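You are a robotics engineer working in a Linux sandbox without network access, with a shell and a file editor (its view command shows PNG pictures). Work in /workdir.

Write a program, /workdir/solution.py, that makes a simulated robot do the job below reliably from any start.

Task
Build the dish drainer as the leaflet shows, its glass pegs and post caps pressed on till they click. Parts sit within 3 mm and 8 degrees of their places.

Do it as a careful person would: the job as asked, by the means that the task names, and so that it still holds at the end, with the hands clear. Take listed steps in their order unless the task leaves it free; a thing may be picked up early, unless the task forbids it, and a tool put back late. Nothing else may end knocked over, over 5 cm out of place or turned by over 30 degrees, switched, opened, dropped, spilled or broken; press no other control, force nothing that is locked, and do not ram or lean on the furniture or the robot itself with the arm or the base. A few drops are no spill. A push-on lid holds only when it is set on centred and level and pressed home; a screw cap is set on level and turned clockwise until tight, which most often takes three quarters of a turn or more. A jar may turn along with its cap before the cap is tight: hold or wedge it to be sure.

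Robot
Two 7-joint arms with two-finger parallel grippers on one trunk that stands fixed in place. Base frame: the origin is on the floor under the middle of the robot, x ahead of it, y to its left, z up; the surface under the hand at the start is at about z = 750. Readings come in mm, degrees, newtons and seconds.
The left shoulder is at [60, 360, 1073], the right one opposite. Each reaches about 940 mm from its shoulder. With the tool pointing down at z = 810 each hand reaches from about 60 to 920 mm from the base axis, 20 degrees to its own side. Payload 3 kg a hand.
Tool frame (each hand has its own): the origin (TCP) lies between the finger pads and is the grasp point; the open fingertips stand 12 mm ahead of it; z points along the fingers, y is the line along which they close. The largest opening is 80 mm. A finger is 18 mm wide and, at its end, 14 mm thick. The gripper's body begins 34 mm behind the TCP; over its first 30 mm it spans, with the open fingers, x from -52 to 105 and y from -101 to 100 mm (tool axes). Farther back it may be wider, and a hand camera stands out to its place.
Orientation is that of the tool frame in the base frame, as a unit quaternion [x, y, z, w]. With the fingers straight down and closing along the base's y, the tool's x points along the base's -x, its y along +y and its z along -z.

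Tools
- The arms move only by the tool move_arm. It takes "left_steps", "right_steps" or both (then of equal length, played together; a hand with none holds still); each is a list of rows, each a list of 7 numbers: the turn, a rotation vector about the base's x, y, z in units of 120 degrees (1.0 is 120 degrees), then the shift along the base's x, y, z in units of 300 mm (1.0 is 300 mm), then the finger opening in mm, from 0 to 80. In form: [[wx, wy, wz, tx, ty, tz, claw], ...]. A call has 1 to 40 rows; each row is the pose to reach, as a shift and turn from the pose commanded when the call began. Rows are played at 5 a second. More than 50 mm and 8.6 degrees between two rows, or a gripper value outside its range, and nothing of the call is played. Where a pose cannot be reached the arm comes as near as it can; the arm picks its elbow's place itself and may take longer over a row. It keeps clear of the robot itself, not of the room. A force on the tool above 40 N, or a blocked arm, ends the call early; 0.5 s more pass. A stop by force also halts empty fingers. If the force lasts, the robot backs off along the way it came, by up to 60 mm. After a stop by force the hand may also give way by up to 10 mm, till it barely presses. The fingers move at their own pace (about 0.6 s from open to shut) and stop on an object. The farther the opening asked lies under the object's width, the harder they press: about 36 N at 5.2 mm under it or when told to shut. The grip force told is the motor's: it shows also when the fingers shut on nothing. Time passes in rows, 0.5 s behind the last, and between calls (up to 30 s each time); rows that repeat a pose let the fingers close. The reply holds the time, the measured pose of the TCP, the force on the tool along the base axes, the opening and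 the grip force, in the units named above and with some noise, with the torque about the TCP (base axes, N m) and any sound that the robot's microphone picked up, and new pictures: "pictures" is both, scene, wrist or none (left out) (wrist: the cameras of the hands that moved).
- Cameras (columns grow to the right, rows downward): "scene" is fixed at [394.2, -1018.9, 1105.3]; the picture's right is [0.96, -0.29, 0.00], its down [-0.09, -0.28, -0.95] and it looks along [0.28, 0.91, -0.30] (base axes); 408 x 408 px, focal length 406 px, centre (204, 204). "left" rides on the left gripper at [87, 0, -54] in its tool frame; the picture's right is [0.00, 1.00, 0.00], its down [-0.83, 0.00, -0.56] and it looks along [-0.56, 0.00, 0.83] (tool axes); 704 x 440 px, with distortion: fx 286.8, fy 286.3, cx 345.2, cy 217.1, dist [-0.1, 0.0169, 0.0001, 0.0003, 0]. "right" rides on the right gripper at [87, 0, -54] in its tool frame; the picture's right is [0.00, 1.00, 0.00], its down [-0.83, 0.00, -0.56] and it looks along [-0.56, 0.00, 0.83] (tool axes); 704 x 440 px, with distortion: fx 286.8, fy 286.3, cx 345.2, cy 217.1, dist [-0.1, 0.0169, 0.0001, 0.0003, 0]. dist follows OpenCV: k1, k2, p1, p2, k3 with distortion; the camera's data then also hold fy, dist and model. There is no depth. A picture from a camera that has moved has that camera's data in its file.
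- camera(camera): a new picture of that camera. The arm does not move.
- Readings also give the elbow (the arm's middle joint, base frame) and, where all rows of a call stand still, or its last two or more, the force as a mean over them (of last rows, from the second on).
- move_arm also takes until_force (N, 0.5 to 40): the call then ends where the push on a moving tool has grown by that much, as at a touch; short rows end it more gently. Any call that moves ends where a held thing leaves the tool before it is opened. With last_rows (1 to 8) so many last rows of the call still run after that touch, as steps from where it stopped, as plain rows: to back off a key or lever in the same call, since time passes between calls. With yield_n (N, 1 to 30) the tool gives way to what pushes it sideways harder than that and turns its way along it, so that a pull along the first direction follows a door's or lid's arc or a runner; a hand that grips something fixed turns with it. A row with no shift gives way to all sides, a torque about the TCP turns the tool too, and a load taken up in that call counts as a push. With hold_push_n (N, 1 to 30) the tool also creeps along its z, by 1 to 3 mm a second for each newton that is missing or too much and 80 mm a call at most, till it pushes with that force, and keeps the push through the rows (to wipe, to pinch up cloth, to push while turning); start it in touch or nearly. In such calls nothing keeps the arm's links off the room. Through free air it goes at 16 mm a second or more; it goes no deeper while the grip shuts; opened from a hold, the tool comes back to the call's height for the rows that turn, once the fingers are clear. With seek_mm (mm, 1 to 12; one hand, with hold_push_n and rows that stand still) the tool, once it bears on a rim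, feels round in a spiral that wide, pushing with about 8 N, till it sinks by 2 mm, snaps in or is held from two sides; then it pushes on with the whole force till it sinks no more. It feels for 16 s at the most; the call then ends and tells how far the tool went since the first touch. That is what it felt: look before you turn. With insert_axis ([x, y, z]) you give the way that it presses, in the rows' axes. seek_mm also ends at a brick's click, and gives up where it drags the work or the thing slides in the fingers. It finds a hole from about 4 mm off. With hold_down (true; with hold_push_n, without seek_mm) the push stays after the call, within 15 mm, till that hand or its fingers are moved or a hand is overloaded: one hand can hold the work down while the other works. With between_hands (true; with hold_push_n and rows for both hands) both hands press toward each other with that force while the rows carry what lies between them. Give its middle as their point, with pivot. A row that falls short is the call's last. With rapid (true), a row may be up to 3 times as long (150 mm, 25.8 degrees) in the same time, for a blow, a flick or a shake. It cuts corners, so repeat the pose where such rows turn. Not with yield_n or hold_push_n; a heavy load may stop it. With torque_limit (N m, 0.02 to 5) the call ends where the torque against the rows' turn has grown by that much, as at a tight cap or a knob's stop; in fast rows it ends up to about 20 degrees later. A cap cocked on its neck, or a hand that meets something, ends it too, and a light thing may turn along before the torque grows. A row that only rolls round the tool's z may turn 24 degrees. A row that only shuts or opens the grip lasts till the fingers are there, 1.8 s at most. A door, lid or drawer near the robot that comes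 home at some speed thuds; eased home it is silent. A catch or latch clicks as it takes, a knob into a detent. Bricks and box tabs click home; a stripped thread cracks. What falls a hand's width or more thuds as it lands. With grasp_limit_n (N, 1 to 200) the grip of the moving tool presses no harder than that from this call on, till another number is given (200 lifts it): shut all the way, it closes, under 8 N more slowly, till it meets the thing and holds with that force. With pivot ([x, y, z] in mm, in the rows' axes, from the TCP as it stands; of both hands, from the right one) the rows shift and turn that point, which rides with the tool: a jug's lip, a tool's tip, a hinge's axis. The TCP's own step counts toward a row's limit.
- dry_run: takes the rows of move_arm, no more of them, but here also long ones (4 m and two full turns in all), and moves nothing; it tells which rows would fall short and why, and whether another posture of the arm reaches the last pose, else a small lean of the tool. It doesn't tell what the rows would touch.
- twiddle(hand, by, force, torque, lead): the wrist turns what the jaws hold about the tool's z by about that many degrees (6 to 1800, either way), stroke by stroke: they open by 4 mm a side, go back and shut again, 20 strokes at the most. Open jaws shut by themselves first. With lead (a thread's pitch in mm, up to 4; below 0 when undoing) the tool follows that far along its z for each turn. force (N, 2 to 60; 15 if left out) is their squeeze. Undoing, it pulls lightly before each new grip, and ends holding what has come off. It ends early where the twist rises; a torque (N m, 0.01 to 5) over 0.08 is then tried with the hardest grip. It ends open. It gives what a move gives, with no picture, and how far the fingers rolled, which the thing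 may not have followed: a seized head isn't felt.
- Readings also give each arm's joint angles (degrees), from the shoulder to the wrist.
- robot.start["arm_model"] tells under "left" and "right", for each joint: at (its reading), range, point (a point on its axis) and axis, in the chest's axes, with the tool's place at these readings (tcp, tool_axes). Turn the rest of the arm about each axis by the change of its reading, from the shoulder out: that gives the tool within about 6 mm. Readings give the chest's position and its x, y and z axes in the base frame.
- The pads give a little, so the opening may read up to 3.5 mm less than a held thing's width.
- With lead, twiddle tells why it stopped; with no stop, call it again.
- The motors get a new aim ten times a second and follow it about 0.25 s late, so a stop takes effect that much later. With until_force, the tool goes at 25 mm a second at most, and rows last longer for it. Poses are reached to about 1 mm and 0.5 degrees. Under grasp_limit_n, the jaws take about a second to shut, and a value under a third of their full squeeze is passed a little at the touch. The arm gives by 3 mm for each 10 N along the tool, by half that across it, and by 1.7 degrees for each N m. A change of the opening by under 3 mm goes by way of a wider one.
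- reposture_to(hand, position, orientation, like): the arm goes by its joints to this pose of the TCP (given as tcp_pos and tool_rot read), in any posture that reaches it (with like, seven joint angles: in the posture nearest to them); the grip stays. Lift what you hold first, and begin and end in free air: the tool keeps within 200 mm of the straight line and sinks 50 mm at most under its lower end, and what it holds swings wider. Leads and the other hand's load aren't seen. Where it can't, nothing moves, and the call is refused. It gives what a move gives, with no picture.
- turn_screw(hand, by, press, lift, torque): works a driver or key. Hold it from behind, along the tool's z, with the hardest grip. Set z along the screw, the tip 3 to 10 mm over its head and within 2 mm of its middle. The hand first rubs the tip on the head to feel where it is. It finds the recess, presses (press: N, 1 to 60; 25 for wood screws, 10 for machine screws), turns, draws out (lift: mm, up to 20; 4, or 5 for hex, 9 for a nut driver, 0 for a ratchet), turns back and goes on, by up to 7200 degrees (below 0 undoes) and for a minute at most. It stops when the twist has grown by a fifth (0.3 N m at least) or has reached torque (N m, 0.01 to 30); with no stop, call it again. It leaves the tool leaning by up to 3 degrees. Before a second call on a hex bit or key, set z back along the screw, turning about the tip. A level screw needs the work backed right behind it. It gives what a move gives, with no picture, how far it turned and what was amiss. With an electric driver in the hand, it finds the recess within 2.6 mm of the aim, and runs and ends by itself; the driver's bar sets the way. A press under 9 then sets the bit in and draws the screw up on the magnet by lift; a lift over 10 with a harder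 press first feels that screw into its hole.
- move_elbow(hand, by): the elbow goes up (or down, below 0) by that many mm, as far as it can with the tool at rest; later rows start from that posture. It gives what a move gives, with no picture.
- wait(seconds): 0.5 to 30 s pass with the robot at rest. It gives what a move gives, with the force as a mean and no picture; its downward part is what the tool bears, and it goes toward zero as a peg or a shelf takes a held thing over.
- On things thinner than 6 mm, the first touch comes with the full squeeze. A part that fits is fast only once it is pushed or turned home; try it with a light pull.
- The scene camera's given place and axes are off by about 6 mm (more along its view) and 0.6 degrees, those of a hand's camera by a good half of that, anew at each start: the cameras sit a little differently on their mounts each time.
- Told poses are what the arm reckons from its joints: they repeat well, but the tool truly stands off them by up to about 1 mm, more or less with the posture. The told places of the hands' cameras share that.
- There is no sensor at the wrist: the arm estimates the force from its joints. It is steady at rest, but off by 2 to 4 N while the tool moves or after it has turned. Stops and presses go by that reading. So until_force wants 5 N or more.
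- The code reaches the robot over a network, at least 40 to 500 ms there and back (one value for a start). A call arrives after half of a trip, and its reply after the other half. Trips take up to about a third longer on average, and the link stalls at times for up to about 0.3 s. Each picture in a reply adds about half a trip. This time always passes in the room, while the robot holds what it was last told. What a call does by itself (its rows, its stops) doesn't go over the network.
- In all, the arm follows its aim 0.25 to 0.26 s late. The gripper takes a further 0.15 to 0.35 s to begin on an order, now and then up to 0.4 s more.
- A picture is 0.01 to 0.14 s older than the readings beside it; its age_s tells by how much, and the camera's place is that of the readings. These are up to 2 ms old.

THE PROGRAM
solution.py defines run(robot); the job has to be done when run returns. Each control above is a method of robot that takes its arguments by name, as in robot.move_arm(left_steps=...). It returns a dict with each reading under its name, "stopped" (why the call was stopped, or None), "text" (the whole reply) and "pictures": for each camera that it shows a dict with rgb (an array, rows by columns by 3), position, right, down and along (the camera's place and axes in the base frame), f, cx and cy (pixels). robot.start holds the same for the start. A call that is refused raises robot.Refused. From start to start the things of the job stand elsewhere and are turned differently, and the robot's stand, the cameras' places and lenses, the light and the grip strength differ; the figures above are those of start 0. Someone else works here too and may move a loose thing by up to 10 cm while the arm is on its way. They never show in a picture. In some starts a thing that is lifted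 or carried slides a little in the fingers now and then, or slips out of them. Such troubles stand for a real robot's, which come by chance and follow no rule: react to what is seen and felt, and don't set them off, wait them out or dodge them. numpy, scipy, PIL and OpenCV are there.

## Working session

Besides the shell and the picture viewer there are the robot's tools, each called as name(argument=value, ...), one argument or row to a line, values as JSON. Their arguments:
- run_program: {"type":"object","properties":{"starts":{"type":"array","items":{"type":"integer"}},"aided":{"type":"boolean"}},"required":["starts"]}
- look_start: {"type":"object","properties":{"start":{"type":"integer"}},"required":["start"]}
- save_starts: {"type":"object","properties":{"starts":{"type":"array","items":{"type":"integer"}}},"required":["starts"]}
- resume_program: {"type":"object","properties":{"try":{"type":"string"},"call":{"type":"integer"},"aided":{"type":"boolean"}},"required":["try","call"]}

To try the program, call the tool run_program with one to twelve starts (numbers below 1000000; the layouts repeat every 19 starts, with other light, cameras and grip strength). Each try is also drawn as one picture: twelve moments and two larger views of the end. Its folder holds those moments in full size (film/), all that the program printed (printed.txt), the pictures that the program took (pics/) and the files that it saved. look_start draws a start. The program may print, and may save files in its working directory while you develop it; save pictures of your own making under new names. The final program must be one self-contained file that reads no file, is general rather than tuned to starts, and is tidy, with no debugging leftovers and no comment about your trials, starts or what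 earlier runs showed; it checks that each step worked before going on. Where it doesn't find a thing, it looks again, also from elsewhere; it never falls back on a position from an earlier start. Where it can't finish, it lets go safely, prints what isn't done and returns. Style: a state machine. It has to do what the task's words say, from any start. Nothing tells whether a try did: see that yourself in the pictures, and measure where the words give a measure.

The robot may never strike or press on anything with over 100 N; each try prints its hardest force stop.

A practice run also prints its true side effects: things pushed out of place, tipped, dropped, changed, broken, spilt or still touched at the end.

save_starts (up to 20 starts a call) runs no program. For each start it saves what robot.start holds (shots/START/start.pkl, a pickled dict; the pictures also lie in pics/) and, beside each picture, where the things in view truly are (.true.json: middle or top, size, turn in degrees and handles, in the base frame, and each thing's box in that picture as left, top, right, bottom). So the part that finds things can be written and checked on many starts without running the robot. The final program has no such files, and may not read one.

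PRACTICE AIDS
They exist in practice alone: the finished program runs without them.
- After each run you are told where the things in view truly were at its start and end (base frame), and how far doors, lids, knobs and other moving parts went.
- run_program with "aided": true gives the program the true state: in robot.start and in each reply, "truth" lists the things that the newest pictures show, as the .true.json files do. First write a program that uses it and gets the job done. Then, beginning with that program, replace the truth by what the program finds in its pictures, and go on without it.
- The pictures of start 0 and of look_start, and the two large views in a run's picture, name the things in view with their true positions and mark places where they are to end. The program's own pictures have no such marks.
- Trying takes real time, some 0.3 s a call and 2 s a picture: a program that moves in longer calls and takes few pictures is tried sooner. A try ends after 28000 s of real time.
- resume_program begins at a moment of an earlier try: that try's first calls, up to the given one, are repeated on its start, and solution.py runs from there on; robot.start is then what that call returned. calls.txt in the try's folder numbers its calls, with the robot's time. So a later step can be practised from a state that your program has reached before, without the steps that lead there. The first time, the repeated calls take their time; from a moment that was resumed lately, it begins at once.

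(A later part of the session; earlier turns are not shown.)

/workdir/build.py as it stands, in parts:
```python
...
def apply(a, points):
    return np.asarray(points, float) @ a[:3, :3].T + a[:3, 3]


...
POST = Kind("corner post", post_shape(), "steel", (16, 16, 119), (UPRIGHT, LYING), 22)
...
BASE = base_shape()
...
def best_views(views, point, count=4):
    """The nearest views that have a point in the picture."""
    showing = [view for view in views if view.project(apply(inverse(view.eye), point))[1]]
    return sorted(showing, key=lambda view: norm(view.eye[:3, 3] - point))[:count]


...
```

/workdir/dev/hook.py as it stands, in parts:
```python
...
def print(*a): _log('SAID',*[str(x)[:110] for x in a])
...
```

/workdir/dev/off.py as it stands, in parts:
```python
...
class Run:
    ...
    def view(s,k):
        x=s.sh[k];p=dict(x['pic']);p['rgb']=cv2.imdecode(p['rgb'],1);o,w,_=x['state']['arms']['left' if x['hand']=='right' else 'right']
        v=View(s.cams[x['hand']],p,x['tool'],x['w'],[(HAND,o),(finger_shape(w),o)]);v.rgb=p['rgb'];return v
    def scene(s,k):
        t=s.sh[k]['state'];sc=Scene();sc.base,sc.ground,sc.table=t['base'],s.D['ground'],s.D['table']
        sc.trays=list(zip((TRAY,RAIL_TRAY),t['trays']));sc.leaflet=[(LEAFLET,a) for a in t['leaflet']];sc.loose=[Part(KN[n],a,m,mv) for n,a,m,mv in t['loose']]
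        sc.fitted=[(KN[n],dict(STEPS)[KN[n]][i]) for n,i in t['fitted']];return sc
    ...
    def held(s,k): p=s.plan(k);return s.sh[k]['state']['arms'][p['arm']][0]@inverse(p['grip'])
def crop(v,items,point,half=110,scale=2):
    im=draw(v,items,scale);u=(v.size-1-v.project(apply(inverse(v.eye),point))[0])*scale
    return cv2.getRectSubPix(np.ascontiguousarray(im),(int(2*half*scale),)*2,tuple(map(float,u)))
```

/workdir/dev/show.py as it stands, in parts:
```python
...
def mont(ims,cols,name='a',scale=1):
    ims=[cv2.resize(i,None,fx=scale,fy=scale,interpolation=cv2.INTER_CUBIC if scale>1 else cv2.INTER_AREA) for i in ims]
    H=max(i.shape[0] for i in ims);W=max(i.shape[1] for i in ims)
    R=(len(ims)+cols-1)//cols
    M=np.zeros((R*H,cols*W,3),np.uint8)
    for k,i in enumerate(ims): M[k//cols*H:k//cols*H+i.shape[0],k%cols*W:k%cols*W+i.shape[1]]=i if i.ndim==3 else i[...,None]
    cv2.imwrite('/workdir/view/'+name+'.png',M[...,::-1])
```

```bash
cd /workdir && cat src/h_job.py
```

```text
# ---------------------------------------------------------------- the job

# Places (x, y, yaw) of the cameras for a look over the table, and for a second one from elsewhere.
SCANS = [
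    {"right": [(470, -380, 0), (660, -380, 0), (660, -120, 0), (470, -120, 0)],
     "left": [(470, 120, 0), (660, 120, 0), (660, 330, 0), (470, 330, 0)]},
    {"right": [(380, -470, -25), (570, -500, -25), (700, -250, 10), (400, -100, 25)],
     "left": [(380, 100, -25), (600, 30, -15), (700, 240, 10), (400, 320, 25)]},
]
FIRM = (0.8, 0.2, 0.8, 0.3, 0.5, 0.2)       # how well a part's place in the fingers is known, in the tool's axes
SLID = (5, 0.3, 5, 1, 8, 0.3)               # the same after it has slid
TIPPED = (0, 0, 0, 0, 3, 0)                 # the same if it may have turned between the pads
AIMS = [(0, 0), (0, 0), (0.8, 0.8), (-0.8, -0.8), (0.8, -0.8), (-0.8, 0.8)]     # where to aim, miss after miss
PATIENCE = 20                               # setbacks before giving up


class State(Enum):
    SURVEY = auto()
    CHOOSE = auto()
    LOOK_ROUND = auto()
    SEARCH = auto()
    INSPECT = auto()
    GRASP = auto()
    CARRY = auto()
    ALIGN = auto()
    INSERT = auto()
    PRESS = auto()
    PRESS_TOP = auto()
    BACK_OUT = auto()
    SET_DOWN = auto()
    RELEASE = auto()
    VERIFY = auto()
    RECOVER = auto()
    FINISH = auto()
    DONE = auto()


class Job:
    """The state machine: each state is a method that does its step, checks it and names the next state."""

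    def __init__(self, robot):
        self.robot = robot
        self.arms = [Arm(robot, "left"), Arm(robot, "right")]
        self.scene = Scene()
        self.planner = Planner(self.scene, self.arms)
        self.plan = None
        self.step = None            # the kind of part whose turn it is
        self.sought = None          # the kind of part to look for, and the spot where it was last
        self.spot = None
        self.misses = self.setbacks = 0

    def run(self):
        state = State.SURVEY
        while state is not State.DONE:
            try:
                state = getattr(self, state.name.lower())()
            except Dropped:
                self.lose(Part(self.kind, self.held))
                state = self.setback(f"the {self.kind.name} slipped out of the fingers", State.RECOVER)
            except (Blocked, self.robot.Refused) as trouble:
                state = State.DONE if state is State.FINISH else self.setback(trouble, State.RECOVER)

    def setback(self, what, state):
        print(f"Setback: {what}")
        self.setbacks += 1
        return state if self.setbacks < PATIENCE else State.FINISH

    def lose(self, part):
        self.sought, self.spot, self.step = part.kind, part.centre, None

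    # ------------------------------------------------------------ moving and looking

    @property
    def arm(self):
        return self.plan.arm

    @property
    def kind(self):
        return self.plan.part.kind

    @property
    def held(self):
        """The pose of the part in the fingers."""
        return self.arm.at @ inverse(self.plan.grip)

    @property
    def gap(self):
        """How high the held part is above its goal."""
        return (self.held - self.plan.goal)[2, 3]

    def over_goal(self, height):
        """The tool's pose that holds the part so far above its goal."""
        return shifted(self.plan.goal @ self.plan.grip, height * UP)

    def other(self, arm):
        return self.arms[arm is self.arms[0]]

    def surroundings(self, arm):
        other = self.other(arm)
        return self.scene.relief(more=other.bodies + ([(self.kind.hull, self.held)] if other.held_width else []))

    def route(self, arm, goal):
        load = apply(inverse(self.plan.grip), self.kind.hull.skin(10)) if arm.held_width else np.zeros((0, 3))
        return route(arm, self.surroundings(arm), goal, load)

    def can_travel(self, arm, goal):
        try:
            return arm.reaches(self.route(arm, goal))
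        except Blocked:
            return False

    def travel(self, arm, goal):
        arm.move(*self.route(arm, goal), step=30 if arm.held_width else 45)
        arm.raise_elbow()

    def park(self, arm):
        if not arm.resting:
            self.travel(arm, arm.ready)
            arm.move(arm.rest)

    def look(self, arm):
        return arm.look(self.other(arm).bodies)

    def scan(self, places):
        """Pictures of the whole table, from high above all that stands on it."""
        views = []
        for arm in self.arms:
            arm.opening = 80.0
            for x, y, yaw in places[arm.side]:
                arm.move(camera_pose((x, y, 1070), yaw, 22))
                views.append(self.look(arm))
            arm.move(arm.rest)
        return views

    def close_views(self, arm, tool):
        """Pictures of the spot that lies between the fingers at a pose of the tool, one after the other."""
        for at in close_poses(arm, self.surroundings(arm), tool):
            self.travel(arm, at)
            yield self.look(arm)

    def views_round(self, arm, spot):
        """Pictures of a spot from above, from several sides."""
        views = []
        for at in round_poses(arm, self.surroundings(arm), spot):
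            self.travel(arm, at)
            views.append(self.look(arm))
        return views

    def side_views(self):
        """A picture of the held part by the other hand, if that can get a look at it."""
        watcher, points = self.other(self.arm), apply(self.held, self.kind.hull.skin(8))
        watcher.opening = 80.0
        screens = self.scene.bodies() + self.arm.bodies
        for at in side_poses(watcher, self.arm, self.surroundings(watcher), points, screens)[:6]:
            if self.can_travel(watcher, at):
                self.travel(watcher, at)
                view = self.look(watcher)
                self.park(watcher)
                return [view]
        return []

    def locate_drainer(self, views):
        return self.scene.track_base(best_views(views, self.scene.base[:3, 3])) or self.scene.find_base(views)

    def fit_held(self, views, spread):
        """The pose in which the pictures show the held part, and how well they do."""
        shape, grip, screens = self.kind.shape, self.plan.grip, self.scene.bodies()
        at = self.held if spread is FIRM else search(shape, self.kind.colour, self.held, spread, views, screens, grip)
        at, quality = fit_closely(shape, at, spread, views, screens, grip)
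        self.note = [*self.note, quality, offset(self.arm.at, at @ grip)[[0, 2, 4]]]
        return at, quality

    def gauge(self, views):
        """The pose of the held part, and whether it still sits where it was thought to."""
        (firm, firm_quality), (slid, slid_quality) = self.fit_held(views, FIRM), self.fit_held(views, SLID)
        return (firm, firm_quality > 0.5) if firm_quality > slid_quality - 0.08 else (slid, False)

    def bear_down(self):
        """From a touch, press ever harder until the click."""
        lowest = shifted(self.arm.at, -16 * UP)
        for force in (14, 20, 26):
            if not self.arm.clicked and self.arm.read("force")[2] < 30:
                self.arm.touch(lowest, max(force - self.arm.read("force")[2], 5), step=1.5)
                self.note = *self.note, force, (self.arm.at - lowest)[:3, 3] - 16 * UP, self.arm.read("force")[2], self.arm.heard

    # ------------------------------------------------------------ the states

    def survey(self):
        for arm in self.arms:
            arm.move(shifted(arm.at, (0, arm.sign * 300 - arm.at[1, 3], 0)), arm.rest)
        views = []
        for places in SCANS:
            views += self.scan(places)
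            for arm in self.arms:
                calibrate_on_fingers(arm.camera, [view for view in views if view.camera is arm.camera])
            if self.scene.find_base(views):
                self.scene.base = calibrate_on_base(self.scene.base, views)
                self.scene.chart_room(views)
                for kind in (HOOP, POST, PEG, LONG_RAIL, SHORT_RAIL, CUP, CAP):
                    self.scene.find(kind, views)
                return State.CHOOSE
        print("The drainer's base was not found.")
        return State.FINISH

    def choose(self):
        due = next((kind for kind in KINDS if self.scene.open_seats(kind)), None)
        if due is None:
            return State.FINISH
        self.sought, self.spot, self.misses = None, None, 0
        self.plan = due is not self.step and self.planner.clearing(due)
        if not self.plan:
            self.step = due
            self.plan = self.scene.stock(due) and self.planner.next_transfer(due, self.scene.open_seats(due))
        if self.plan:
            return State.INSPECT
        self.scene.loose = [part for part in self.scene.loose if part.kind is not due]
        self.sought = due
        return self.setback(f"no {due.name} is at hand", State.SEARCH)

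    def look_round(self):
        """Look for a lost part round about the spot where it was last."""
        self.arm.opening = 80.0
        views = self.views_round(self.arm, self.spot)
        if len(views) > 1:
            self.scene.track_base(views)
            self.scene.find(self.sought, views, self.spot, SURE + 0.05)
        return State.SEARCH if self.scene.missing(self.sought) else State.CHOOSE

    def search(self):
        """Look for a part all over the table."""
        for arm in self.arms:
            self.park(arm)
        views = []
        for places, least in zip(SCANS, (SURE, LIKELY)):
            views += self.scan(places)
            self.locate_drainer(views)
            self.scene.find(self.sought, views, self.spot, least)
            if not self.scene.missing(self.sought):
                return State.CHOOSE
        print(f"A {self.sought.name} was not found.")
        return State.CHOOSE if self.scene.stock(self.sought) or self.sought is not self.step else State.FINISH

    def inspect(self):
        """Look at the chosen part from close by, and plan its grasp anew from there."""
        part = self.plan.part
        self.park(self.other(self.arm))
        views = list(self.close_views(self.arm, self.plan.grasp))
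        if self.scene.off_base(part) < 0:
            self.scene.track_base(views)
        seen = reviewed(part, views, self.scene.bodies(part))
        self.note = seen.merit, offset(part.at, seen.at)
        if seen.merit < SURE:
            self.scene.loose.remove(part)
            self.scene.ruled_out.append(part)
            self.lose(part)
            return self.setback(f"a {part.kind.name} is not where it was seen", State.LOOK_ROUND)
        part.at = seen.at
        if not part.kind.clicks and (seat := self.scene.seat_of(part)) is not None:
            self.scene.mark_fitted(part, seat)
            return State.CHOOSE
        relief = self.scene.relief(part)
        plan = best_transfer(grasps(self.arm, relief, part), relief, alike(part.kind, self.plan.goal))
        if not plan:
            return self.setback(f"a {part.kind.name} lies otherwise than it seemed", State.CHOOSE)
        self.plan = replace(plan, seat=self.plan.seat)
        return State.GRASP

    def grasp(self):
        arm, plan = self.arm, self.plan
        arm.open(plan.opening)
        top = apply(plan.part.at, self.kind.hull.skin(20))[:, 2].max()
        above = shifted(plan.grasp, max(top + 20 - plan.grasp[2, 3], 20) * UP)
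        self.travel(arm, above)
        arm.settle(above, within=1.0)
        if arm.touch(plan.grasp, 8) and distance(arm.at, plan.grasp) > 3.5:
            return self.miss_grasp("the fingers met something on the way down", above)
        arm.shut()
        if not -4 < arm.width - plan.width < 2.5:
            return self.miss_grasp(f"the fingers shut to {arm.width} mm", above)
        plan.grip = nudged(plan.grip, offset(plan.grasp, arm.at) * (1, 0, 1, 0, 1, 0))
        arm.held_width = arm.width
        self.scene.loose.remove(plan.part)
        arm.move(shifted(arm.at, 25 * UP), step=6)
        return State.CARRY

    def miss_grasp(self, what, above):
        self.plan.part.failed += (self.plan.grasp,)
        self.arm.open(self.plan.opening)
        self.arm.move(above, step=10)
        return self.setback(f"{self.kind.name}: {what}", State.INSPECT)

    def carry(self):
        self.travel(self.arm, self.over_goal(self.kind.depth + 14))
        return State.SET_DOWN if self.plan.seat is None else State.ALIGN

    def align(self):
        """Measure the part against its seat; from the side as well, where one camera cannot tell."""
        views, load = [self.look(self.arm)], [(self.kind.shape, self.held)]
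        if not self.scene.track_base(views, load):
            self.locate_drainer(self.views_round(self.arm, self.scene.base[:3, 3]))
            self.plan.goal = nearest_alike(self.kind, self.scene.base @ self.plan.seat, self.plan.goal)
            return self.setback("the drainer is not where it was", State.CARRY)
        held, unmoved = self.gauge(views)
        if self.kind in RAILS or self.misses or not unmoved:
            views += self.side_views()
            self.scene.track_base(views, load)
            held = self.gauge(views)[0]
        self.plan.grip = inverse(held) @ self.arm.at
        seat = self.scene.seat_pose(self.kind, self.plan.seat, views, load)
        self.plan.goal = shifted(nearest_alike(self.kind, seat, held), (*AIMS[self.misses % len(AIMS)], 0))
        return State.INSERT

    def insert(self):
        arm, depth = self.arm, self.kind.depth
        ends = np.outer((-0.45, 0.45), (self.kind.size[0], 0, 0))
        arm.heard = ""
        arm.move(self.over_goal(depth + 10), self.over_goal(depth + 4), step=10)
        arm.settle(self.over_goal(depth + 3), apply(inverse(self.plan.grip), ends))
        touched = self.kind in RAILS and arm.touch(self.over_goal(depth - 9), 8)
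        if self.kind in RAILS and not touched:
            tipped = self.fit_held([self.look(arm)], TIPPED)[0]
            if norm(apply(tipped, ends) - apply(self.held, ends)).max() > 4:
                return self.setback(f"one end of the {self.kind.name} missed its post", State.BACK_OUT)
        touched = touched or arm.touch(self.over_goal(-6), 8)
        if depth - 4 < self.gap < depth + 2:
            self.note = *self.note, "wiggle", self.gap
            arm.wiggle(twist=0 if self.kind.is_round else 100 / self.kind.size[0])
            touched = arm.touch(self.over_goal(-6), 6)
        self.note = *self.note, touched, offset(self.plan.goal, self.held), arm.heard
        if self.gap > depth - 4:
            return self.setback(f"the {self.kind.name} stopped {self.gap:.0f} mm above its seat", State.BACK_OUT)
        return State.PRESS if self.kind is PEG else State.RELEASE

    def press(self):
        """Press the part home while the fingers hold it."""
        self.bear_down()
        return State.RELEASE

    def press_top(self):
        """Press the part home with the tips of the shut fingers."""
        arm, above = self.arm, self.arm.at
        arm.shut()
        tips = apply(above, finger_shape(0).skin(4))
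        tip = tips[tips[:, 2] < tips[:, 2].min() + 1].mean(0)
        contact = shifted(above, apply(self.plan.part.at, self.kind.size[2] * UP) - tip)
        arm.move(shifted(contact, 8 * UP), step=10)
        if arm.touch(shifted(contact, -10 * UP), 6):
            self.note = [(arm.at - contact)[:3, 3]]
            self.bear_down()
        arm.move(shifted(arm.at, 10 * UP), above, step=8)
        return State.VERIFY

    def back_out(self):
        self.misses += 1
        self.arm.move(shifted(self.arm.at, (self.over_goal(self.kind.depth + 14) - self.arm.at)[2, 3] * UP), step=6)
        return State.ALIGN

    def set_down(self):
        self.arm.move(self.over_goal(12), step=10)
        self.arm.touch(self.over_goal(-4), 6)
        return State.RELEASE

    def release(self):
        self.plan.part.at = self.held
        self.scene.loose.append(self.plan.part)
        self.arm.open(self.plan.width + 8)
        top = apply(self.held, self.kind.hull.skin(20))[:, 2].max()
        self.arm.move(shifted(self.arm.at, max(top + 25 - self.arm.at[2, 3], 25) * UP), step=10)
        unpressed = self.kind.clicks and self.plan.seat is not None and not self.arm.clicked
        return State.PRESS_TOP if unpressed else State.VERIFY

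    def verify(self):
        """Look whether the part sits in its place; if not, it counts as loose again."""
        part, seat, views = self.plan.part, self.plan.seat, []
        if seat is None:
            part.at, part.moves, part.failed = self.plan.goal, part.moves + 1, ()
            return State.CHOOSE
        for view in self.close_views(self.arm, self.over_goal(0)):
            views.append(view)
            self.scene.track_base(views)
            due = Part(part.kind, nearest_alike(part.kind, self.scene.base @ seat, part.at))
            seen = due.fitted(views, (1.5, 1.5, 1.5, 2, 2, 1), self.scene.bodies(part))
            self.note = *self.note, seen.merit, offset(due.at, seen.at)
            if self.arm.clicked if part.kind.clicks else seen.merit > LIKELY and self.scene.seat_of(seen) is seat:
                self.scene.mark_fitted(part, seat)
                return State.CHOOSE
        return self.setback(f"the {part.kind.name} does not sit in its place", State.CHOOSE)

    def recover(self):
        """Get clear after a stop or a slip, and take up the work from what is there now."""
        for arm in self.arms:
            arm.play([arm.at])
            if not arm.resting:
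                arm.play(arm.path([arm.at, shifted(arm.at, max(TABLE + 230 - arm.at[2, 3], 0) * UP)], 15))
        if self.scene.ground is None:
            return State.SURVEY
        if not self.plan:
            return State.CHOOSE
        if self.arm.held_width:
            return State.CARRY
        self.plan.part.failed += (self.plan.grasp,)
        return State.LOOK_ROUND if self.sought else State.CHOOSE

    def finish(self):
        """Put back what is still held, and take the hands away."""
        for kind in KINDS:
            if self.scene.open_seats(kind):
                print(f"Not done: {len(self.scene.open_seats(kind))} x {kind.name}")
        if self.plan and self.arm.held_width:
            above = shifted(self.plan.grasp, 40 * UP)
            self.travel(self.arm, above)
            self.arm.touch(self.plan.grasp, 6)
            self.arm.open(self.plan.opening)
            self.arm.move(above, step=10)
        for arm in self.arms:
            self.park(arm)
        return State.DONE


def run(robot):
    Job(robot).run()
```

```bash
cd /workdir && cat dev/hook.py dev/off.py dev/sum.py dev/ed.py dev/plan.py dev/det.py
```

```text
# ---- development only
import pickle,time,traceback,os
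np.set_printoptions(precision=1,suppress=True,linewidth=250)
_SH=[];_LOG=open('log.txt','w');_J=[]
def _f(x):
    if isinstance(x,(list,tuple)):return '('+' '.join(map(_f,x))+')'
    if isinstance(x,np.ndarray):return '['+' '.join('%.1f'%v for v in x.ravel())+']'
    if isinstance(x,(float,np.floating)):return '%.2f'%x
    return str(x)
def _log(*a): _LOG.write(' '.join(map(_f,a))+'\n');_LOG.flush()
def _state(j):
    sc=j.scene;p=j.plan
    return dict(base=sc.base,trays=[a for _,a in sc.trays],leaflet=[a for _,a in sc.leaflet],loose=[(q.kind.name,q.at,q.merit,q.moves) for q in sc.loose],
      fitted=[(k.name,[s is x for x in dict(STEPS)[k]].index(True)) for k,s in sc.fitted],cams={a.side:(a.camera.mount,a.camera.wood) for a in j.arms},
      arms={a.side:(a.at,a.width,a.held_width) for a in j.arms},
      plan=p and dict(arm=p.arm.side,kind=p.part.kind.name,at=p.part.at,grasp=p.grasp,grip=p.grip,goal=p.goal,seat=p.seat,width=p.width,opening=p.opening))
_look=Arm.look
def _look2(s,*a):
    v=_look(s,*a);p=dict(s.reply['pictures'][s.side]);p['rgb']=cv2.imencode('.png',np.asarray(p['rgb']))[1]
    _SH.append(dict(tag=_J[0].now,hand=s.side,pic=p,tool=v.tool,w=s.width,truth=s.reply.get('truth'),state=_state(_J[0])));return v
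Arm.look=_look2
_take=Arm._take;_N=[0]
def _take2(s,r):
    _N[0]+=1
    if r.get('heard') or (r['stopped'] and 'as much as was asked' not in r['stopped']): _log('   !',s.side,r['clock'],r.get('heard'),(r['stopped'] or '')[:130],r[s.side+'_tcp_pos'],r[s.side+'_gripper_width'])
    return _take(s,r)
Arm._take=_take2
_TR=open('trace.txt','w');_play=Arm.play
def _play2(s,path,**o):
    try:return _play(s,path,**o)
    finally:
        r=s.reply;_TR.write(' '.join(map(_f,[r['clock'],_J[0].now,s.side[0],len(path),path[-1][:3,3],'err',(s.at-path[-1])[:3,3],turn_of(s.at[:3,:3]@path[-1][:3,:3].T),'F',np.array(s.read('force')),'w',s.width,'q',np.round(s.read('joint angles')).astype(int).tolist(),{k:v for k,v in o.items() if k!='insert_axis'} or '',
          [(k,str(v)[:90]) for k,v in r.items() if k not in s.robot.start and 'allow' not in k and 'mean' not in k and 'so far' not in k] or '']))+'\n');_TR.flush()
Arm.play=_play2
def _wrap(n):
    f=getattr(Job,n)
    def g(j):
        j.now=n;j.note='';j.scene.quality='';t=time.process_time();k=len(_SH);b=j.scene.base;r=None;L=list(j.scene.loose)
        try:
            r=f(j);return r
        finally:
            p=j.plan;x=[]
            if n=='choose' and p:x=['==',p.part.kind.name,p.arm.side,p.cost,p.part.centre,'->',p.goal[:3,3],'seat' if p.seat is not None else 'DOWN','lean',round(float(lean(p.grasp))),round(float(lean(p.goal@p.grip)))]
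            if n in('survey','search','look_round'):x=[(q.kind.name[-4:],q.centre.round().astype(int).tolist(),round(q.tilt),q.merit) for q in j.scene.loose if q not in L and (n!='survey' or q.kind not in PACKED or q.merit<.5 or q.tilt>3)]+['missing',[j.scene.missing(k) for k in KINDS]]
            if b is not None and j.scene.base is not b:x+=['base',j.scene.quality,offset(b,j.scene.base)[[0,1,2,5]]]
            if x or j.note!='':_log(n,'#%d-%d'%(k,len(_SH)-1) if len(_SH)>k else '','t%d'%max(a.reply['clock'] for a in j.arms),'%.0fs'%(time.process_time()-t),j.note,*x)
    setattr(Job,n,g)
for _s in State:
    if _s is not State.DONE:_wrap(_s.name.lower())
_sb=Job.setback
import builtins
def print(*a): _log('SAID',*[str(x)[:110] for x in a])
def _sb2(j,w,s): return _sb(j,w,s)
Job.setback=_sb2
def run(robot):
    j=Job(robot);_J.append(j)
    try:j.run()
    except Exception:_log(traceback.format_exc());builtins.print(traceback.format_exc()[-300:])
    finally:
        pickle.dump(dict(shots=_SH,ground=j.scene.ground,table=j.scene.table),open('shots.pkl','wb'));builtins.print('cpu %.0f'%time.process_time(),'pics',len(_SH),'fitted',len(j.scene.fitted),'setbacks',j.setbacks)
import sys,time,glob; sys.path.insert(0,'/workdir/dev')
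from show import *
exec(compile(''.join(open(f).read() for f in sorted(glob.glob('/workdir/src/*.py'))),'/workdir/build.py','exec'))
open('/workdir/build.py','w').write(''.join(open(f).read() for f in sorted(glob.glob('/workdir/src/*.py'))))
np.set_printoptions(precision=2,suppress=True,linewidth=200)
S=[0,1,4,7,8,10,11,12,13,15,16,17,18]
def mkviews(s):
    D=load(s);cams={'left':Camera(),'right':Camera()};vs=[]
    for sh in D['shots']:
        p=sh['pic'];told=pose(p['position'],Rotation.from_matrix(np.array([p['right'],p['down'],p['along']]).T).as_matrix())@inverse(Camera.NOMINAL)
        told[:3,3]=(told[:3,3]+sh['pose'][0])/2
        v=View(cams[sh['hand']],p,told,80);v.rgb=p['rgb'];vs.append(v)
    return D,cams,vs
def draw(v,items,scale=1):
    im=cv2.resize(bright(v.rgb),None,fx=scale,fy=scale,interpolation=cv2.INTER_CUBIC)
    for sh,at in items:
        T=inverse(v.eye)@at;eye=inverse(T)[:3,3];X,Tn,fa=sh.outline(eye);uv,ok=v.project(apply(T,X))
        for p in (uv[ok&fa&~sh.hides(X,eye,-.4)]+.5)*scale-.5:cv2.circle(im,tuple(int(round(x)) for x in p),1,(255,0,0),-1)
    return im[::-1,::-1]
def pp(at): return np.r_[at[:3,3],heading(at),angle(at[:3,2],UP)].round(1)
import os
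def survey_data(s,run=None):
    if run is None and s in S:
        D,cams,vs=mkviews(s);return D,cams,vs[:4]+vs[8:12]+vs[4:8]+vs[12:18]
    D=load(s,run or '007');cams={'left':Camera(),'right':Camera()};vs=[]
    for sh in D['shots']:
        v=View(cams[sh['hand']],sh['pic'],sh['tool'],sh['w']);v.rgb=sh['pic']['rgb'];v.tag=sh['tag'];vs.append(v)
    return D,cams,vs
def calibrated(s,run=None):
    D,cams,vs=survey_data(s,run);f=f'/workdir/dev/cache/cal{s}{run}.pkl'
    if not os.path.exists(f):
        rv,lv,sv=vs[:4],vs[4:8],vs[:8]
        calibrate_on_fingers(cams['right'],rv);calibrate_on_fingers(cams['left'],lv)
        x,y,a=patches(colour_map(sv,'green',762),300,190,1,range(0,180,3))[0]
        c=[search(BASE,None,flat(x,y,750,a+k),(4,4,0,0,0,1.5),sv[2:6]) for k in(0,180)];at=c[rate(BASE,None,c,sv,2).argmax()]
        body=Estimate(at,(5,5,.3,0,0,2));mounts={c:Estimate(c.mount,(2,2,2,.3,.3,.3)) for c in cams.values()}
        adjust([Sighting(v,BASE,body,mount=mounts[v.camera]) for v in sv]+finger_sightings(rv,mounts[cams['right']])+finger_sightings(lv,mounts[cams['left']]))
        pickle.dump(({h:(mounts[c].at,c.wood) for h,c in cams.items()},body.at),open(f,'wb'))
    m,B=pickle.load(open(f,'rb'))
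    for h in cams: cams[h].mount,cams[h].wood=m[h]
    return D,cams,vs,B
def ray(v,uv):
    r=cv2.undistortPoints(((np.array(uv,float)-v.centre)/v.focal).reshape(-1,1,2),np.eye(3),np.array(v.distortion))[0,0]
    return v.eye[:3,3],v.eye[:3,:3]@[*r,1]
KN={k.name:k for k in KINDS}
def scene_of(s):
    b,g,t,tr,lf,ps=pickle.load(open(f'/workdir/dev/cache/scene{s}.pkl','rb'));sc=Scene();sc.base,sc.ground,sc.table=b,np.where(g<800,np.minimum(g,775),g),t
    sc.trays=list(zip((TRAY,RAIL_TRAY),tr));sc.leaflet=[(LEAFLET,lf)];sc.loose=[Part(KN[n],a) for n,a in ps];return sc
class FakeRobot:
    start=pickle.load(open('/workdir/shots/5/start.pkl','rb'))
def arms(): return [Arm(FakeRobot,s) for s in ('left','right')]
def top(sc,marks=()):
    h=sc.relief().layers[0]-750;im=cv2.applyColorMap(np.clip(np.sqrt(np.maximum(h,0))*18,0,255).astype(np.uint8),cv2.COLORMAP_TURBO)[...,::-1].copy()
    im[~np.kron(sc.table,np.ones((2,2),bool))]//=2
    for p,c in [(p.centre,(255,255,255)) for p in sc.stock(CAP)]+[(m,(255,0,255)) for m in marks]:
        cv2.circle(im,tuple(((p[:2]-Relief.ORIGIN)/1.25).astype(int)[::-1].tolist()),12,c,2)
    return im[60:660,60:1120][::-1,::-1]
class Run:
    def __init__(s,name):
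        s.D=pickle.load(open(sorted(glob.glob(f'/workdir/runs/{name}/shots.pkl') or glob.glob(f'/workdir/runs/{name}*/shots.pkl'))[-1],'rb'));s.sh=s.D['shots'];s.cams={h:Camera() for h in ('left','right')}
        for h,c in s.cams.items(): c.mount,c.wood=s.sh[-1]['state']['cams'][h]
    def view(s,k):
        x=s.sh[k];p=dict(x['pic']);p['rgb']=cv2.imdecode(p['rgb'],1);o,w,_=x['state']['arms']['left' if x['hand']=='right' else 'right']
        v=View(s.cams[x['hand']],p,x['tool'],x['w'],[(HAND,o),(finger_shape(w),o)]);v.rgb=p['rgb'];return v
    def scene(s,k):
        t=s.sh[k]['state'];sc=Scene();sc.base,sc.ground,sc.table=t['base'],s.D['ground'],s.D['table']
        sc.trays=list(zip((TRAY,RAIL_TRAY),t['trays']));sc.leaflet=[(LEAFLET,a) for a in t['leaflet']];sc.loose=[Part(KN[n],a,m,mv) for n,a,m,mv in t['loose']]
        sc.fitted=[(KN[n],dict(STEPS)[KN[n]][i]) for n,i in t['fitted']];return sc
    def plan(s,k): return s.sh[k]['state']['plan']
    def part(s,k,sc): return min(sc.loose,key=lambda q:distance(q.at,s.plan(k)['at']))
    def held(s,k): p=s.plan(k);return s.sh[k]['state']['arms'][p['arm']][0]@inverse(p['grip'])
def crop(v,items,point,half=110,scale=2):
    im=draw(v,items,scale);u=(v.size-1-v.project(apply(inverse(v.eye),point))[0])*scale
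    return cv2.getRectSubPix(np.ascontiguousarray(im),(int(2*half*scale),)*2,tuple(map(float,u)))
import sys,glob,re
for d in sorted(glob.glob(f'/workdir/runs/{sys.argv[1]}_start*'),key=lambda d:int(d.split('start')[1])):
    s=d.split('start')[1]
    if sys.argv[2:] and s not in sys.argv[2:]:continue
    out=[];pic=0
    for n,l in enumerate(open(d+'/log.txt'),1):
        if m:=re.search(r'#\d+-(\d+)',l):pic=m[1]
        if l.startswith('SAID') and 'Not done' not in l or 'Error' in l:
            t=re.sub(r'SAID |Setback: |the |plate |glass |corner |cutlery |stopped in row \d+ |force on tool passed its limit at |\(readings.*|; .*','',l.strip())
            t=re.sub(r'force on tool passed its limit at \d+.*','force',t)[:50]
            if out and out[-1][1]==t:out[-1][2]+=1
            else:out.append([f'L{n}#{pic}',t,1])
    print(s+':',' | '.join(f'{a} {t}'+(f' x{c}' if c>1 else '') for a,t,c in out))
def sub(f,a,b):
    f='/workdir/'+f;s=open(f).read();assert s.count(a)==1,(f,a,s.count(a));open(f,'w').write(s.replace(a,b))
def span(f,a,b,new):
    f='/workdir/'+f;s=open(f).read();i=s.index(a);j=s.index(b,i+1) if b else len(s);open(f,'w').write(s[:i]+new+s[j:])
from off import *
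from multiprocessing import Pool
def one(s):
    sc=scene_of(s);P=Planner(sc,arms());t0=time.time();o=f'{s}:'
    for kind in KINDS:
        o+=' |'
        while sc.stock(kind):
            seats=sc.open_seats(kind)
            t=(len(seats)==len(dict(STEPS)[kind]) and P.clearing(kind)) or P.next_transfer(kind,seats)
            if not t: o+=' NONE';sc.loose.remove(sc.stock(kind)[0]);sc.fitted.append((kind,seats[0]));continue
            o+=f' {t.arm.side[0]}{t.cost:.0f}'+(f'/{lean(t.grasp):.0f}>{lean(t.goal@t.grip):.0f}' if max(lean(t.grasp),lean(t.goal@t.grip))>18 else '');sc.loose.remove(t.part)
            if t.seat is None:
                p=Part(t.part.kind,t.goal,moves=t.part.moves+1);sc.loose.append(p);o+=f'[{p.kind.name.split()[1]} {p.centre[0]:.0f},{p.centre[1]:.0f}{" L"*int(p.tilt>45)}]'
            else: sc.fitted.append((kind,t.seat))
    return o+f' {time.time()-t0:.0f}s'
if __name__=='__main__':
    for o in Pool(2).imap(one,[int(a) for a in sys.argv[1:]] or range(19)):print(o,flush=True)
from off import *
from multiprocessing import Pool
def one(s):
    D,c,vs,B=calibrated(s);sv=vs[:8];t0=time.time();sc=Scene();sc.base=B;sc.chart_room(sv);o=f'{s} L{pp(sc.leaflet[0][1])[[0,1,3]].round()} {fit(LEAFLET,sc.leaflet[0][1],(2,2,2,0,0,0),sv)[1]:.1f}'
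    for k in (HOOP,POST,PEG,LONG_RAIL,SHORT_RAIL,CUP,CAP):
        sc.find(k,sv);st=sc.stock(k);T=[t for t in D['truth'] if t['name']==k.name]
        e=[min([np.linalg.norm(p.centre-t['centre']) for p in st]+[99]) for t in T]
        rest=[p.merit for p in sc.tried if not any(p.overlaps(q) for q in sc.loose)]
        o+=f" | {k.name.split()[-1] if 'rail' not in k.name else k.name[:2]}{'!'*sc.missing(k)} {max(e+[0]):.0f} m{min([p.merit for p in st]+[1]):.2f}"+(f"/{max(rest):.2f}" if rest else '')+''.join(f' t{p.tilt:.0f}' for p in st if p.tilt>8)
    pickle.dump((sc.base,sc.ground,sc.table,[a for _,a in sc.trays],sc.leaflet[0][1],[(p.kind.name,p.at) for p in sc.loose]),open(f'cache/scene{s}.pkl','wb'))
    return o.replace('m0.','m.')+f' {time.time()-t0:.0f}s'
if __name__=='__main__':
    for o in Pool(2).imap(one,[int(a) for a in sys.argv[1:]] or range(19)):print(o)
```

```bash
cd /workdir && grep -n "corner post" runs/014_start11/log.txt | head -3; awk '/== corner post/{f=1} f' runs/014_start11/log.txt | head -24 | cut -c1-260; cat dev/mont.py | head -20; cat dev/show.py; grep -n "insert" runs/014_start11/trace.txt | sed -n 40,60p | cut -c1-220
```

```text
55:choose  t509 4s  == corner post left 1.38 [687.6 495.7 817.5] -> [761.8 16.6 760.2] seat lean 0 0
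58:SAID Setback: the corner post stopped 21 mm above its seat
61:SAID Setback: the corner post stopped 21 mm above its seat
choose  t509 4s  == corner post left 1.38 [687.6 495.7 817.5] -> [761.8 16.6 760.2] seat lean 0 0
inspect #48-49 t521 1s (0.82 [0.1 0.5 -0.1 0.0 0.0 -27.9])
align #50-50 t543 0s (0.55 [0.3 0.3 0.1] 0.47 [-10.8 4.5 -27.8]) base (0.56) [0.1 -0.4 -0.6 0.1]
SAID Setback: the corner post stopped 21 mm above its seat
insert  t554 0s (wiggle 21.48 True [-0.8 -0.2 21.4 0.1 -0.2 0.0] )
align #51-52 t567 1s (0.58 [0.3 0.2 0.0] 0.69 [0.7 3.2 1.8] 0.69 [0.2 0.3 0.0] 0.55 [4.6 0.5 -8.3]) base (0.61 0.63) [-0.2 0.1 -0.1 0.0]
SAID Setback: the corner post stopped 21 mm above its seat
insert  t577 0s (wiggle 21.31 True [-0.6 -0.3 21.3 0.0 0.2 -0.0] )
align #53-54 t590 1s (0.54 [0.2 0.2 0.1] 0.67 [0.8 3.0 1.2] 0.65 [-0.1 0.3 0.1] 0.65 [2.4 1.8 -1.4]) base (0.59 0.67) [0.1 0.0 -0.0 -0.0]
SAID Setback: the corner post stopped 21 mm above its seat
insert  t599 0s (wiggle 21.34 True [-0.4 -1.4 21.3 -0.4 0.2 -0.0] )
align #55-56 t612 1s (0.65 [0.1 -0.1 0.2] 0.68 [-0.9 3.4 3.0] 0.58 [-0.2 -0.1 0.1] 0.58 [0.3 2.5 0.1]) base (0.57 0.66) [-0.1 -0.1 0.1 0.1]
SAID Setback: the corner post stopped 21 mm above its seat
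insert  t626 0s (wiggle 21.03 True [-0.1 -0.4 20.9 -0.1 -0.2 0.1] )
align #57-58 t639 1s (0.59 [0.3 0.2 0.0] 0.61 [-0.8 3.8 3.1] 0.68 [0.4 0.1 0.2] 0.57 [4.2 0.2 -7.7]) base (0.64 0.65) [0.2 0.2 0.0 -0.0]
SAID Setback: the corner post stopped 21 mm above its seat
insert  t648 0s (wiggle 21.24 True [-0.7 -0.7 21.1 0.2 0.0 0.0] )
align #59-60 t662 1s (0.52 [-0.2 0.3 -0.2] 0.63 [0.4 2.4 1.1] 0.59 [-0.5 0.4 -0.3] 0.53 [-7.4 7.2 -5.8]) base (0.60 0.63) [-0.2 -0.1 0.0 -0.0]
SAID Setback: the corner post stopped 20 mm above its seat
insert  t670 0s (wiggle 20.54 True [0.2 -0.9 20.5 -0.4 -0.3 -0.1] )
align #61-62 t684 1s (0.56 [0.1 -0.1 0.1] 0.61 [0.6 2.3 1.6] 0.65 [0.1 -0.2 0.1] 0.54 [5.3 -1.2 -8.5]) base (0.58 0.67) [0.0 0.1 -0.0 -0.0]
SAID Setback: the corner post stopped 21 mm above its seat
insert  t693 0s (wiggle 20.69 True [-0.3 -0.4 20.7 -0.1 -0.2 -0.0] )
align #63-64 t706 1s (0.59 [0.3 0.1 0.1] 0.67 [1.4 2.1 1.2] 0.66 [0.2 0.1 0.1] 0.46 [-4.9 -0.6 -28.7]) base (0.62 0.61) [0.0 0.0 -0.1 -0.0]
import sys,cv2,numpy as np
out,cols,scale=sys.argv[1],int(sys.argv[2]),float(sys.argv[3])
ims=[]
for f in sys.argv[4:]:
    crop=None
    if ':' in f: f,c=f.split(':'); crop=[int(v) for v in c.split(',')]
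    im=cv2.imread(f)
    im=np.clip(im*min(3,235/np.percentile(im,99.7)),0,255).astype(np.uint8)
    if crop: im=im[crop[1]:crop[3],crop[0]:crop[2]]
    im=cv2.resize(im,None,fx=scale,fy=scale,interpolation=cv2.INTER_CUBIC if scale>1 else cv2.INTER_AREA)
    cv2.putText(im,f.split('/')[-1][:-4],(3,14),0,.5,(0,255,255),1)
    ims.append(im)
H=max(i.shape[0] for i in ims);W=max(i.shape[1] for i in ims)
R=(len(ims)+cols-1)//cols
M=np.zeros((R*H,cols*W,3),np.uint8)
for k,i in enumerate(ims): M[k//cols*H:k//cols*H+i.shape[0],k%cols*W:k%cols*W+i.shape[1]]=i
cv2.imwrite('/workdir/view/'+out+'.png',M)
import pickle,glob,cv2,numpy as np
def load(s,pat='00[45]'):
    return pickle.load(open(sorted(glob.glob(f'/workdir/runs/{pat}_start{s}/shots.pkl'))[-1],'rb'))
def bright(im):
    return np.clip(im*min(3,235/np.percentile(im,99.7)),0,255).astype(np.uint8)
def mont(ims,cols,name='a',scale=1):
    ims=[cv2.resize(i,None,fx=scale,fy=scale,interpolation=cv2.INTER_CUBIC if scale>1 else cv2.INTER_AREA) for i in ims]
    H=max(i.shape[0] for i in ims);W=max(i.shape[1] for i in ims)
    R=(len(ims)+cols-1)//cols
    M=np.zeros((R*H,cols*W,3),np.uint8)
    for k,i in enumerate(ims): M[k//cols*H:k//cols*H+i.shape[0],k%cols*W:k%cols*W+i.shape[1]]=i if i.ndim==3 else i[...,None]
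    cv2.imwrite('/workdir/view/'+name+'.png',M[...,::-1])
214:459.10 insert l 2 [643.6 74.0 840.2] err [-0.7 -0.6 0.1] [0.0 0.0 0.0] F [4.1 0.5 -1.7] w 12.50 q (10 37 18 104 -16 42 -83)  
215:460.10 insert l 2 [643.3 73.7 840.1] err [-0.3 -0.2 0.2] [0.0 -0.0 0.0] F [4.1 0.3 -1.6] w 12.50 q (10 37 18 104 -16 42 -83)  
216:461.00 insert l 2 [643.4 73.7 840.1] err [1.3 0.3 -0.8] [0.0 -0.0 0.0] F [3.4 1.0 -1.6] w 12.50 q (10 37 18 104 -16 42 -83)  
217:462.00 insert l 2 [643.9 73.8 839.7] err [-0.3 0.4 0.3] [0.0 -0.0 0.0] F [3.3 0.9 -2.0] w 12.50 q (10 36 18 104 -16 42 -83)  
218:463.70 insert l 6 [643.5 73.8 818.0] err [0.5 0.1 11.0] [0.0 -0.0 0.0] F [1.0 -0.4 -1.1] w 12.50 q (10 38 17 104 -16 41 -82) {'until_force': 8} ((stopped in row 5 (left hand) the force on the tool changed by as much 
235:502.40 insert l 2 [710.7 59.8 856.8] err [-0.0 -0.1 -0.2] [-0.1 -0.0 -0.0] F [2.4 1.9 -2.8] w 52.50 q (2 56 25 70 7 70 -116)  
236:504.30 insert l 6 [710.7 59.8 834.8] err [0.1 -0.5 5.9] [-0.1 0.0 0.1] F [-0.2 -1.5 1.8] w 52.50 q (2 57 25 70 7 68 -117) {'until_force': 8} ((stopped in row 6 (left hand) the force on the tool changed by as much as 
252:544.30 insert l 2 [761.5 16.6 887.4] err [-0.2 0.2 -0.0] [0.0 -0.1 0.0] F [3.9 2.6 -3.0] w 7.60 q (16 58 18 58 -17 67 -116)  
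253:545.30 insert l 2 [761.4 16.6 886.8] err [-0.2 0.0 0.7] [0.0 -0.1 0.0] F [3.8 2.5 -3.3] w 7.60 q (16 58 18 58 -17 67 -116)  
254:546.20 insert l 2 [761.4 16.6 886.8] err [0.7 -0.3 -0.6] [0.1 0.1 0.0] F [3.3 3.1 -3.2] w 7.60 q (16 58 18 57 -17 67 -116)  
255:547.20 insert l 2 [761.7 16.5 886.4] err [-0.4 0.3 -0.2] [-0.2 -0.2 -0.0] F [3.0 2.7 -3.3] w 7.60 q (16 58 18 58 -17 66 -116)  
256:548.40 insert l 8 [761.5 16.6 855.4] err [0.2 0.2 27.5] [-0.2 -0.2 -0.0] F [0.5 0.2 1.0] w 7.60 q (16 58 18 58 -17 66 -116) {'until_force': 8} ((stopped in row 3 (left hand) the force on the tool changed by as much a
257:553.00 insert l 20 [761.7 16.7 880.4] err [0.6 -1.0 2.4] [0.2 0.3 0.0] F [-0.1 -0.6 5.6] w 7.60 q (16 59 18 56 -17 67 -116)  
258:554.20 insert l 7 [761.5 16.6 855.4] err [0.8 -0.7 27.4] [0.1 0.2 0.0] F [-0.4 -0.5 0.6] w 7.60 q (16 59 18 56 -17 67 -116) {'until_force': 6} ((stopped in row 3 (left hand) the force on the tool changed by as much a
265:569.00 insert l 2 [761.4 16.6 887.6] err [0.4 -0.5 0.4] [0.2 0.1 0.0] F [0.5 -0.6 0.2] w 7.60 q (16 58 19 57 -17 67 -116)  
266:570.10 insert l 2 [761.5 16.5 887.1] err [-0.1 0.5 -0.2] [-0.3 -0.1 -0.0] F [0.3 -1.0 0.0] w 7.60 q (16 58 19 58 -17 66 -116)  
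267:571.50 insert l 8 [761.4 16.6 855.6] err [0.3 0.4 27.3] [-0.2 0.0 -0.0] F [-0.2 1.5 0.3] w 7.60 q (16 58 19 58 -17 66 -116) {'until_force': 8} ((stopped in row 4 (left hand) the force on the tool changed by as much a
268:576.30 insert l 20 [761.7 17.1 880.4] err [-0.1 -0.1 2.5] [-0.1 -0.1 0.0] F [-1.0 1.8 5.4] w 7.60 q (16 58 19 58 -17 66 -116)  
269:577.50 insert l 7 [761.4 16.6 855.6] err [0.4 0.0 27.3] [-0.2 -0.1 -0.0] F [1.0 -0.1 0.1] w 7.60 q (16 58 19 58 -17 66 -116) {'until_force': 6} ((stopped in row 3 (left hand) the force on the tool changed by as much 
276:592.00 insert l 2 [762.2 17.4 888.0] err [-0.2 -0.1 -0.2] [0.1 -0.0 -0.1] F [0.2 -0.9 -0.6] w 7.60 q (16 58 19 57 -17 67 -116)  
277:593.50 insert l 8 [762.2 17.4 856.0] err [0.7 0.1 27.3] [0.2 -0.3 -0.1] F [0.6 -0.6 0.0] w 7.60 q (16 59 18 57 -17 66 -116) {'until_force': 8} ((stopped in row 4 (left hand) the force on the tool changed by as much a
```

```bash
cd /workdir/dev && export OMP_NUM_THREADS=1 && cat > t.py <<'E'
from off import *
R=Run('014_start11');ims=[]
for k in (53,54):
    v=R.view(k);sc=R.scene(k+2 if k==53 else k+1);h=R.held(k)
    p=apply(h,(0,0,20))
    ims+= [crop(v,[],p,75,3),crop(v,[(POST.shape,h),(BASE,sc.base)],p,75,3)]
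mont(ims,2)
E
python t.py
```

```text
(no output)
```

View /workdir/view/a.png

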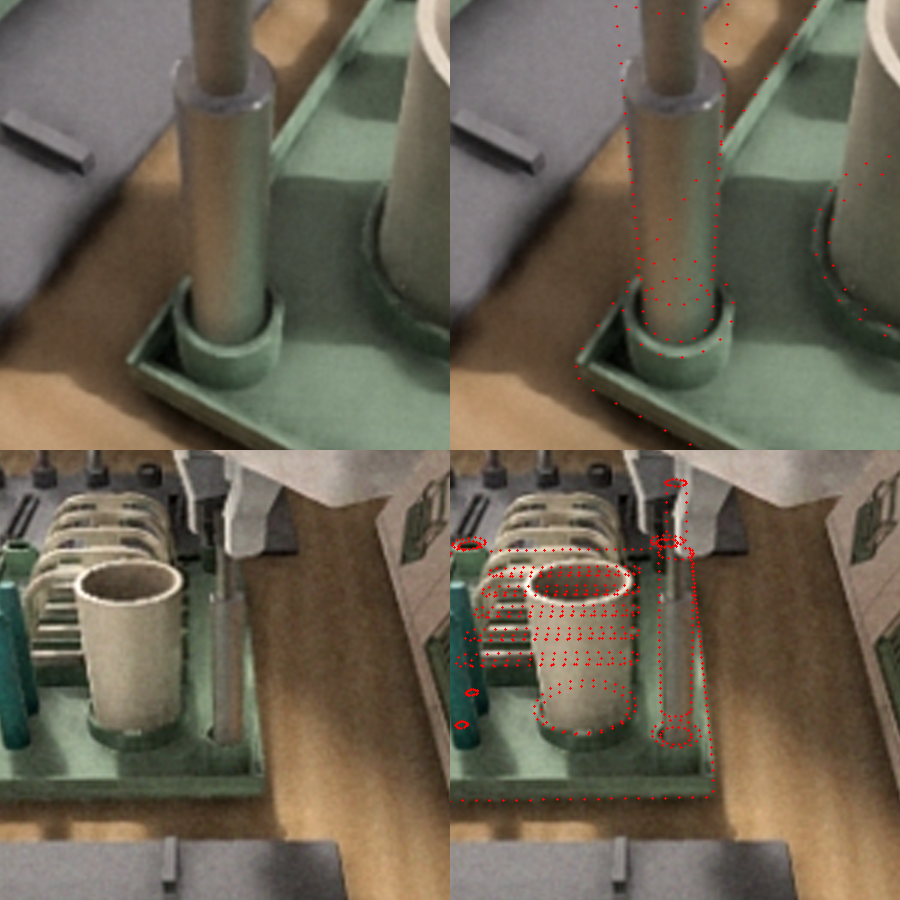

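```bash
cd /workdir/dev && export OMP_NUM_THREADS=1; grep -n -B3 -A1 "slipped" ../runs/01[234]_*/log.txt | cut -c9-250 | grep -v "inspect" ; cat > t.py <<'E'
from off import *
R=Run('014_start18');ims=[]
print([(k,R.sh[k]['tag'][:6]) for k in range(56,82)])
p=np.array([571,583,758.])
vs=[R.view(k) for k in range(58,80)]
for v in best_views(vs,p,4):
    print(58+vs.index(v));ims+= [crop(v,[],p,90,2)]
mont(ims,4)
E
python t.py
```

```text
012_start0/log.txt-2-choose  t37 1s  == plate hoop left 3.58 [707.0 196.3 794.4] -> [630.4 -48.2 760.2] seat lean 15 15
012_start0/log.txt-4-   ! left 86.90 None stopped in row 17 (left hand): the held thing left the tool; the commanded pose is now the measured one (629.60 -47.50 859.50) 0.00
012_start0/log.txt:5:SETBACK the plate hoop slipped out of the fingers
012_start0/log.txt-6-search #10-17 t124 5s  (rail [645.0 -323.0 772.0] 0 0.89) (rail [654.0 -223.0 762.0] 6 0.85) (rail [585.0 -381.0 772.0] 0 0.94) (rail [568.0 -520.0 756.0] 0 0.92) ( cup [797.0 248.0 802.0] 0 0.88) ( cap [877.0 -352.0 758.

012_start1/log.txt-1-survey #0-7 t37 26s  (rail [602.0 -217.0 772.0] 0 0.91) (rail [424.0 -161.0 756.0] 8 0.83) (rail [540.0 -274.0 772.0] 0 0.94) (rail [488.0 -376.0 756.0] 0 0.91) ( cup [798.0 346.0 794.0] 0 0.89) ( cap [726.0 -101.0 758.0]
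012_start1/log.txt-2-choose  t37 4s  == plate hoop left 1.68 [476.7 298.0 794.5] -> [660.1 64.5 759.9] seat lean 15 15
012_start1/log.txt:4:SETBACK the plate hoop slipped out of the fingers
012_start1/log.txt-5-   ! left 94.20 None stopped in row 1 (left hand): the held thing left the tool; the commanded pose is now the measured one (661.70 63.30 853.00) 0.00

013_start3/log.txt-87-choose  t676 1s  == corner post left 1.63 [641.3 345.7 817.2] -> [804.8 98.1 759.5] seat lean 15 15
013_start3/log.txt-89-   ! left 698.60 None stopped in row 7 (left hand): the held thing left the tool; the commanded pose is now the measured one (677.50 289.60 903.30) 0.00
013_start3/log.txt:90:SAID Setback: the corner post slipped out of the fingers
013_start3/log.txt-91-look_round #67-70 t718 1s  (post (641 346 817) 0 0.63) missing (0 0 0 0 0 0 0) base (0.78 0.70 0.57 0.47) [0.1 0.9 -0.6 -0.2]

013_start8/log.txt-52-choose  t393 4s  == cutlery cup left 2.32 [842.5 440.5 796.6] -> [754.9 198.2 759.7] seat lean 4 15
013_start8/log.txt-54-   ! left 420.70 None stopped in row 11 (left hand): the held thing left the tool; the commanded pose is now the measured one (777.10 252.50 878.60) 0.00
013_start8/log.txt:55:SAID Setback: the cutlery cup slipped out of the fingers
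013_start8/log.txt-56-look_round #47-50 t435 7s  ( cup (851 421 776) 90 0.87) missing (0 0 0 0 0 0 0) base (0.82 0.77 0.83 0.90) [-0.1 0.1 -0.1 -0.1]

014_start0/log.txt-2-choose  t34 1s  == plate hoop right 3.58 [662.2 196.3 794.5] -> [762.5 -49.6 760.1] seat lean 15 15
014_start0/log.txt-4-   ! right 84.10 None stopped in row 15 (right hand): the held thing left the tool; the commanded pose is now the measured one (763.00 -50.50 911.50) 0.00
014_start0/log.txt:5:SAID Setback: the plate hoop slipped out of the fingers
014_start0/log.txt-6-look_round #10-13 t100 8s  (hoop (738 112 798) 95 0.80) missing (0 0 0 0 0 0 0) base (0.89 0.92 0.91 0.89) [-0.2 0.3 0.1 -0.0]

014_start18/log.txt-65-choose  t567 0s  == corner post left 0.00 [582.9 486.5 817.5] -> [551.0 12.0 760.3] seat lean 0 0
014_start18/log.txt-67-   ! left 584.80 thud stopped in row 7 (left hand): the held thing left the tool; the commanded pose is now the measured one (580.20 473.80 1001.60) 0.00
014_start18/log.txt:68:SAID Setback: the corner post slipped out of the fingers
014_start18/log.txt-69-look_round #58-61 t601 4s  (post (851 247 813) 23 0.60) missing (0 0 0 0 0 0 0) base (0.72 0.61 0.65 0.66) [0.6 -0.8 -0.5 0.0]
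[(56, 'inspec'), (57, 'inspec'), (58, 'look_r'), (59, 'look_r'), (60, 'look_r'), (61, 'look_r'), (62, 'inspec'), (63, 'inspec'), (64, 'inspec'), (65, 'inspec'), (66, 'inspec'), (67, 'inspec'), (68, 'inspec'), (69, 'inspec'), (70, 'look_r'), (71, 'look_r'), (72, 'search'), (73, 'search'), (74, 'search'), (75, 'search'), (76, 'search'), (77, 'search'), (78, 'search'), (79, 'search'), (80, 'search'), (81, 'search')]
60
59
61
58
```

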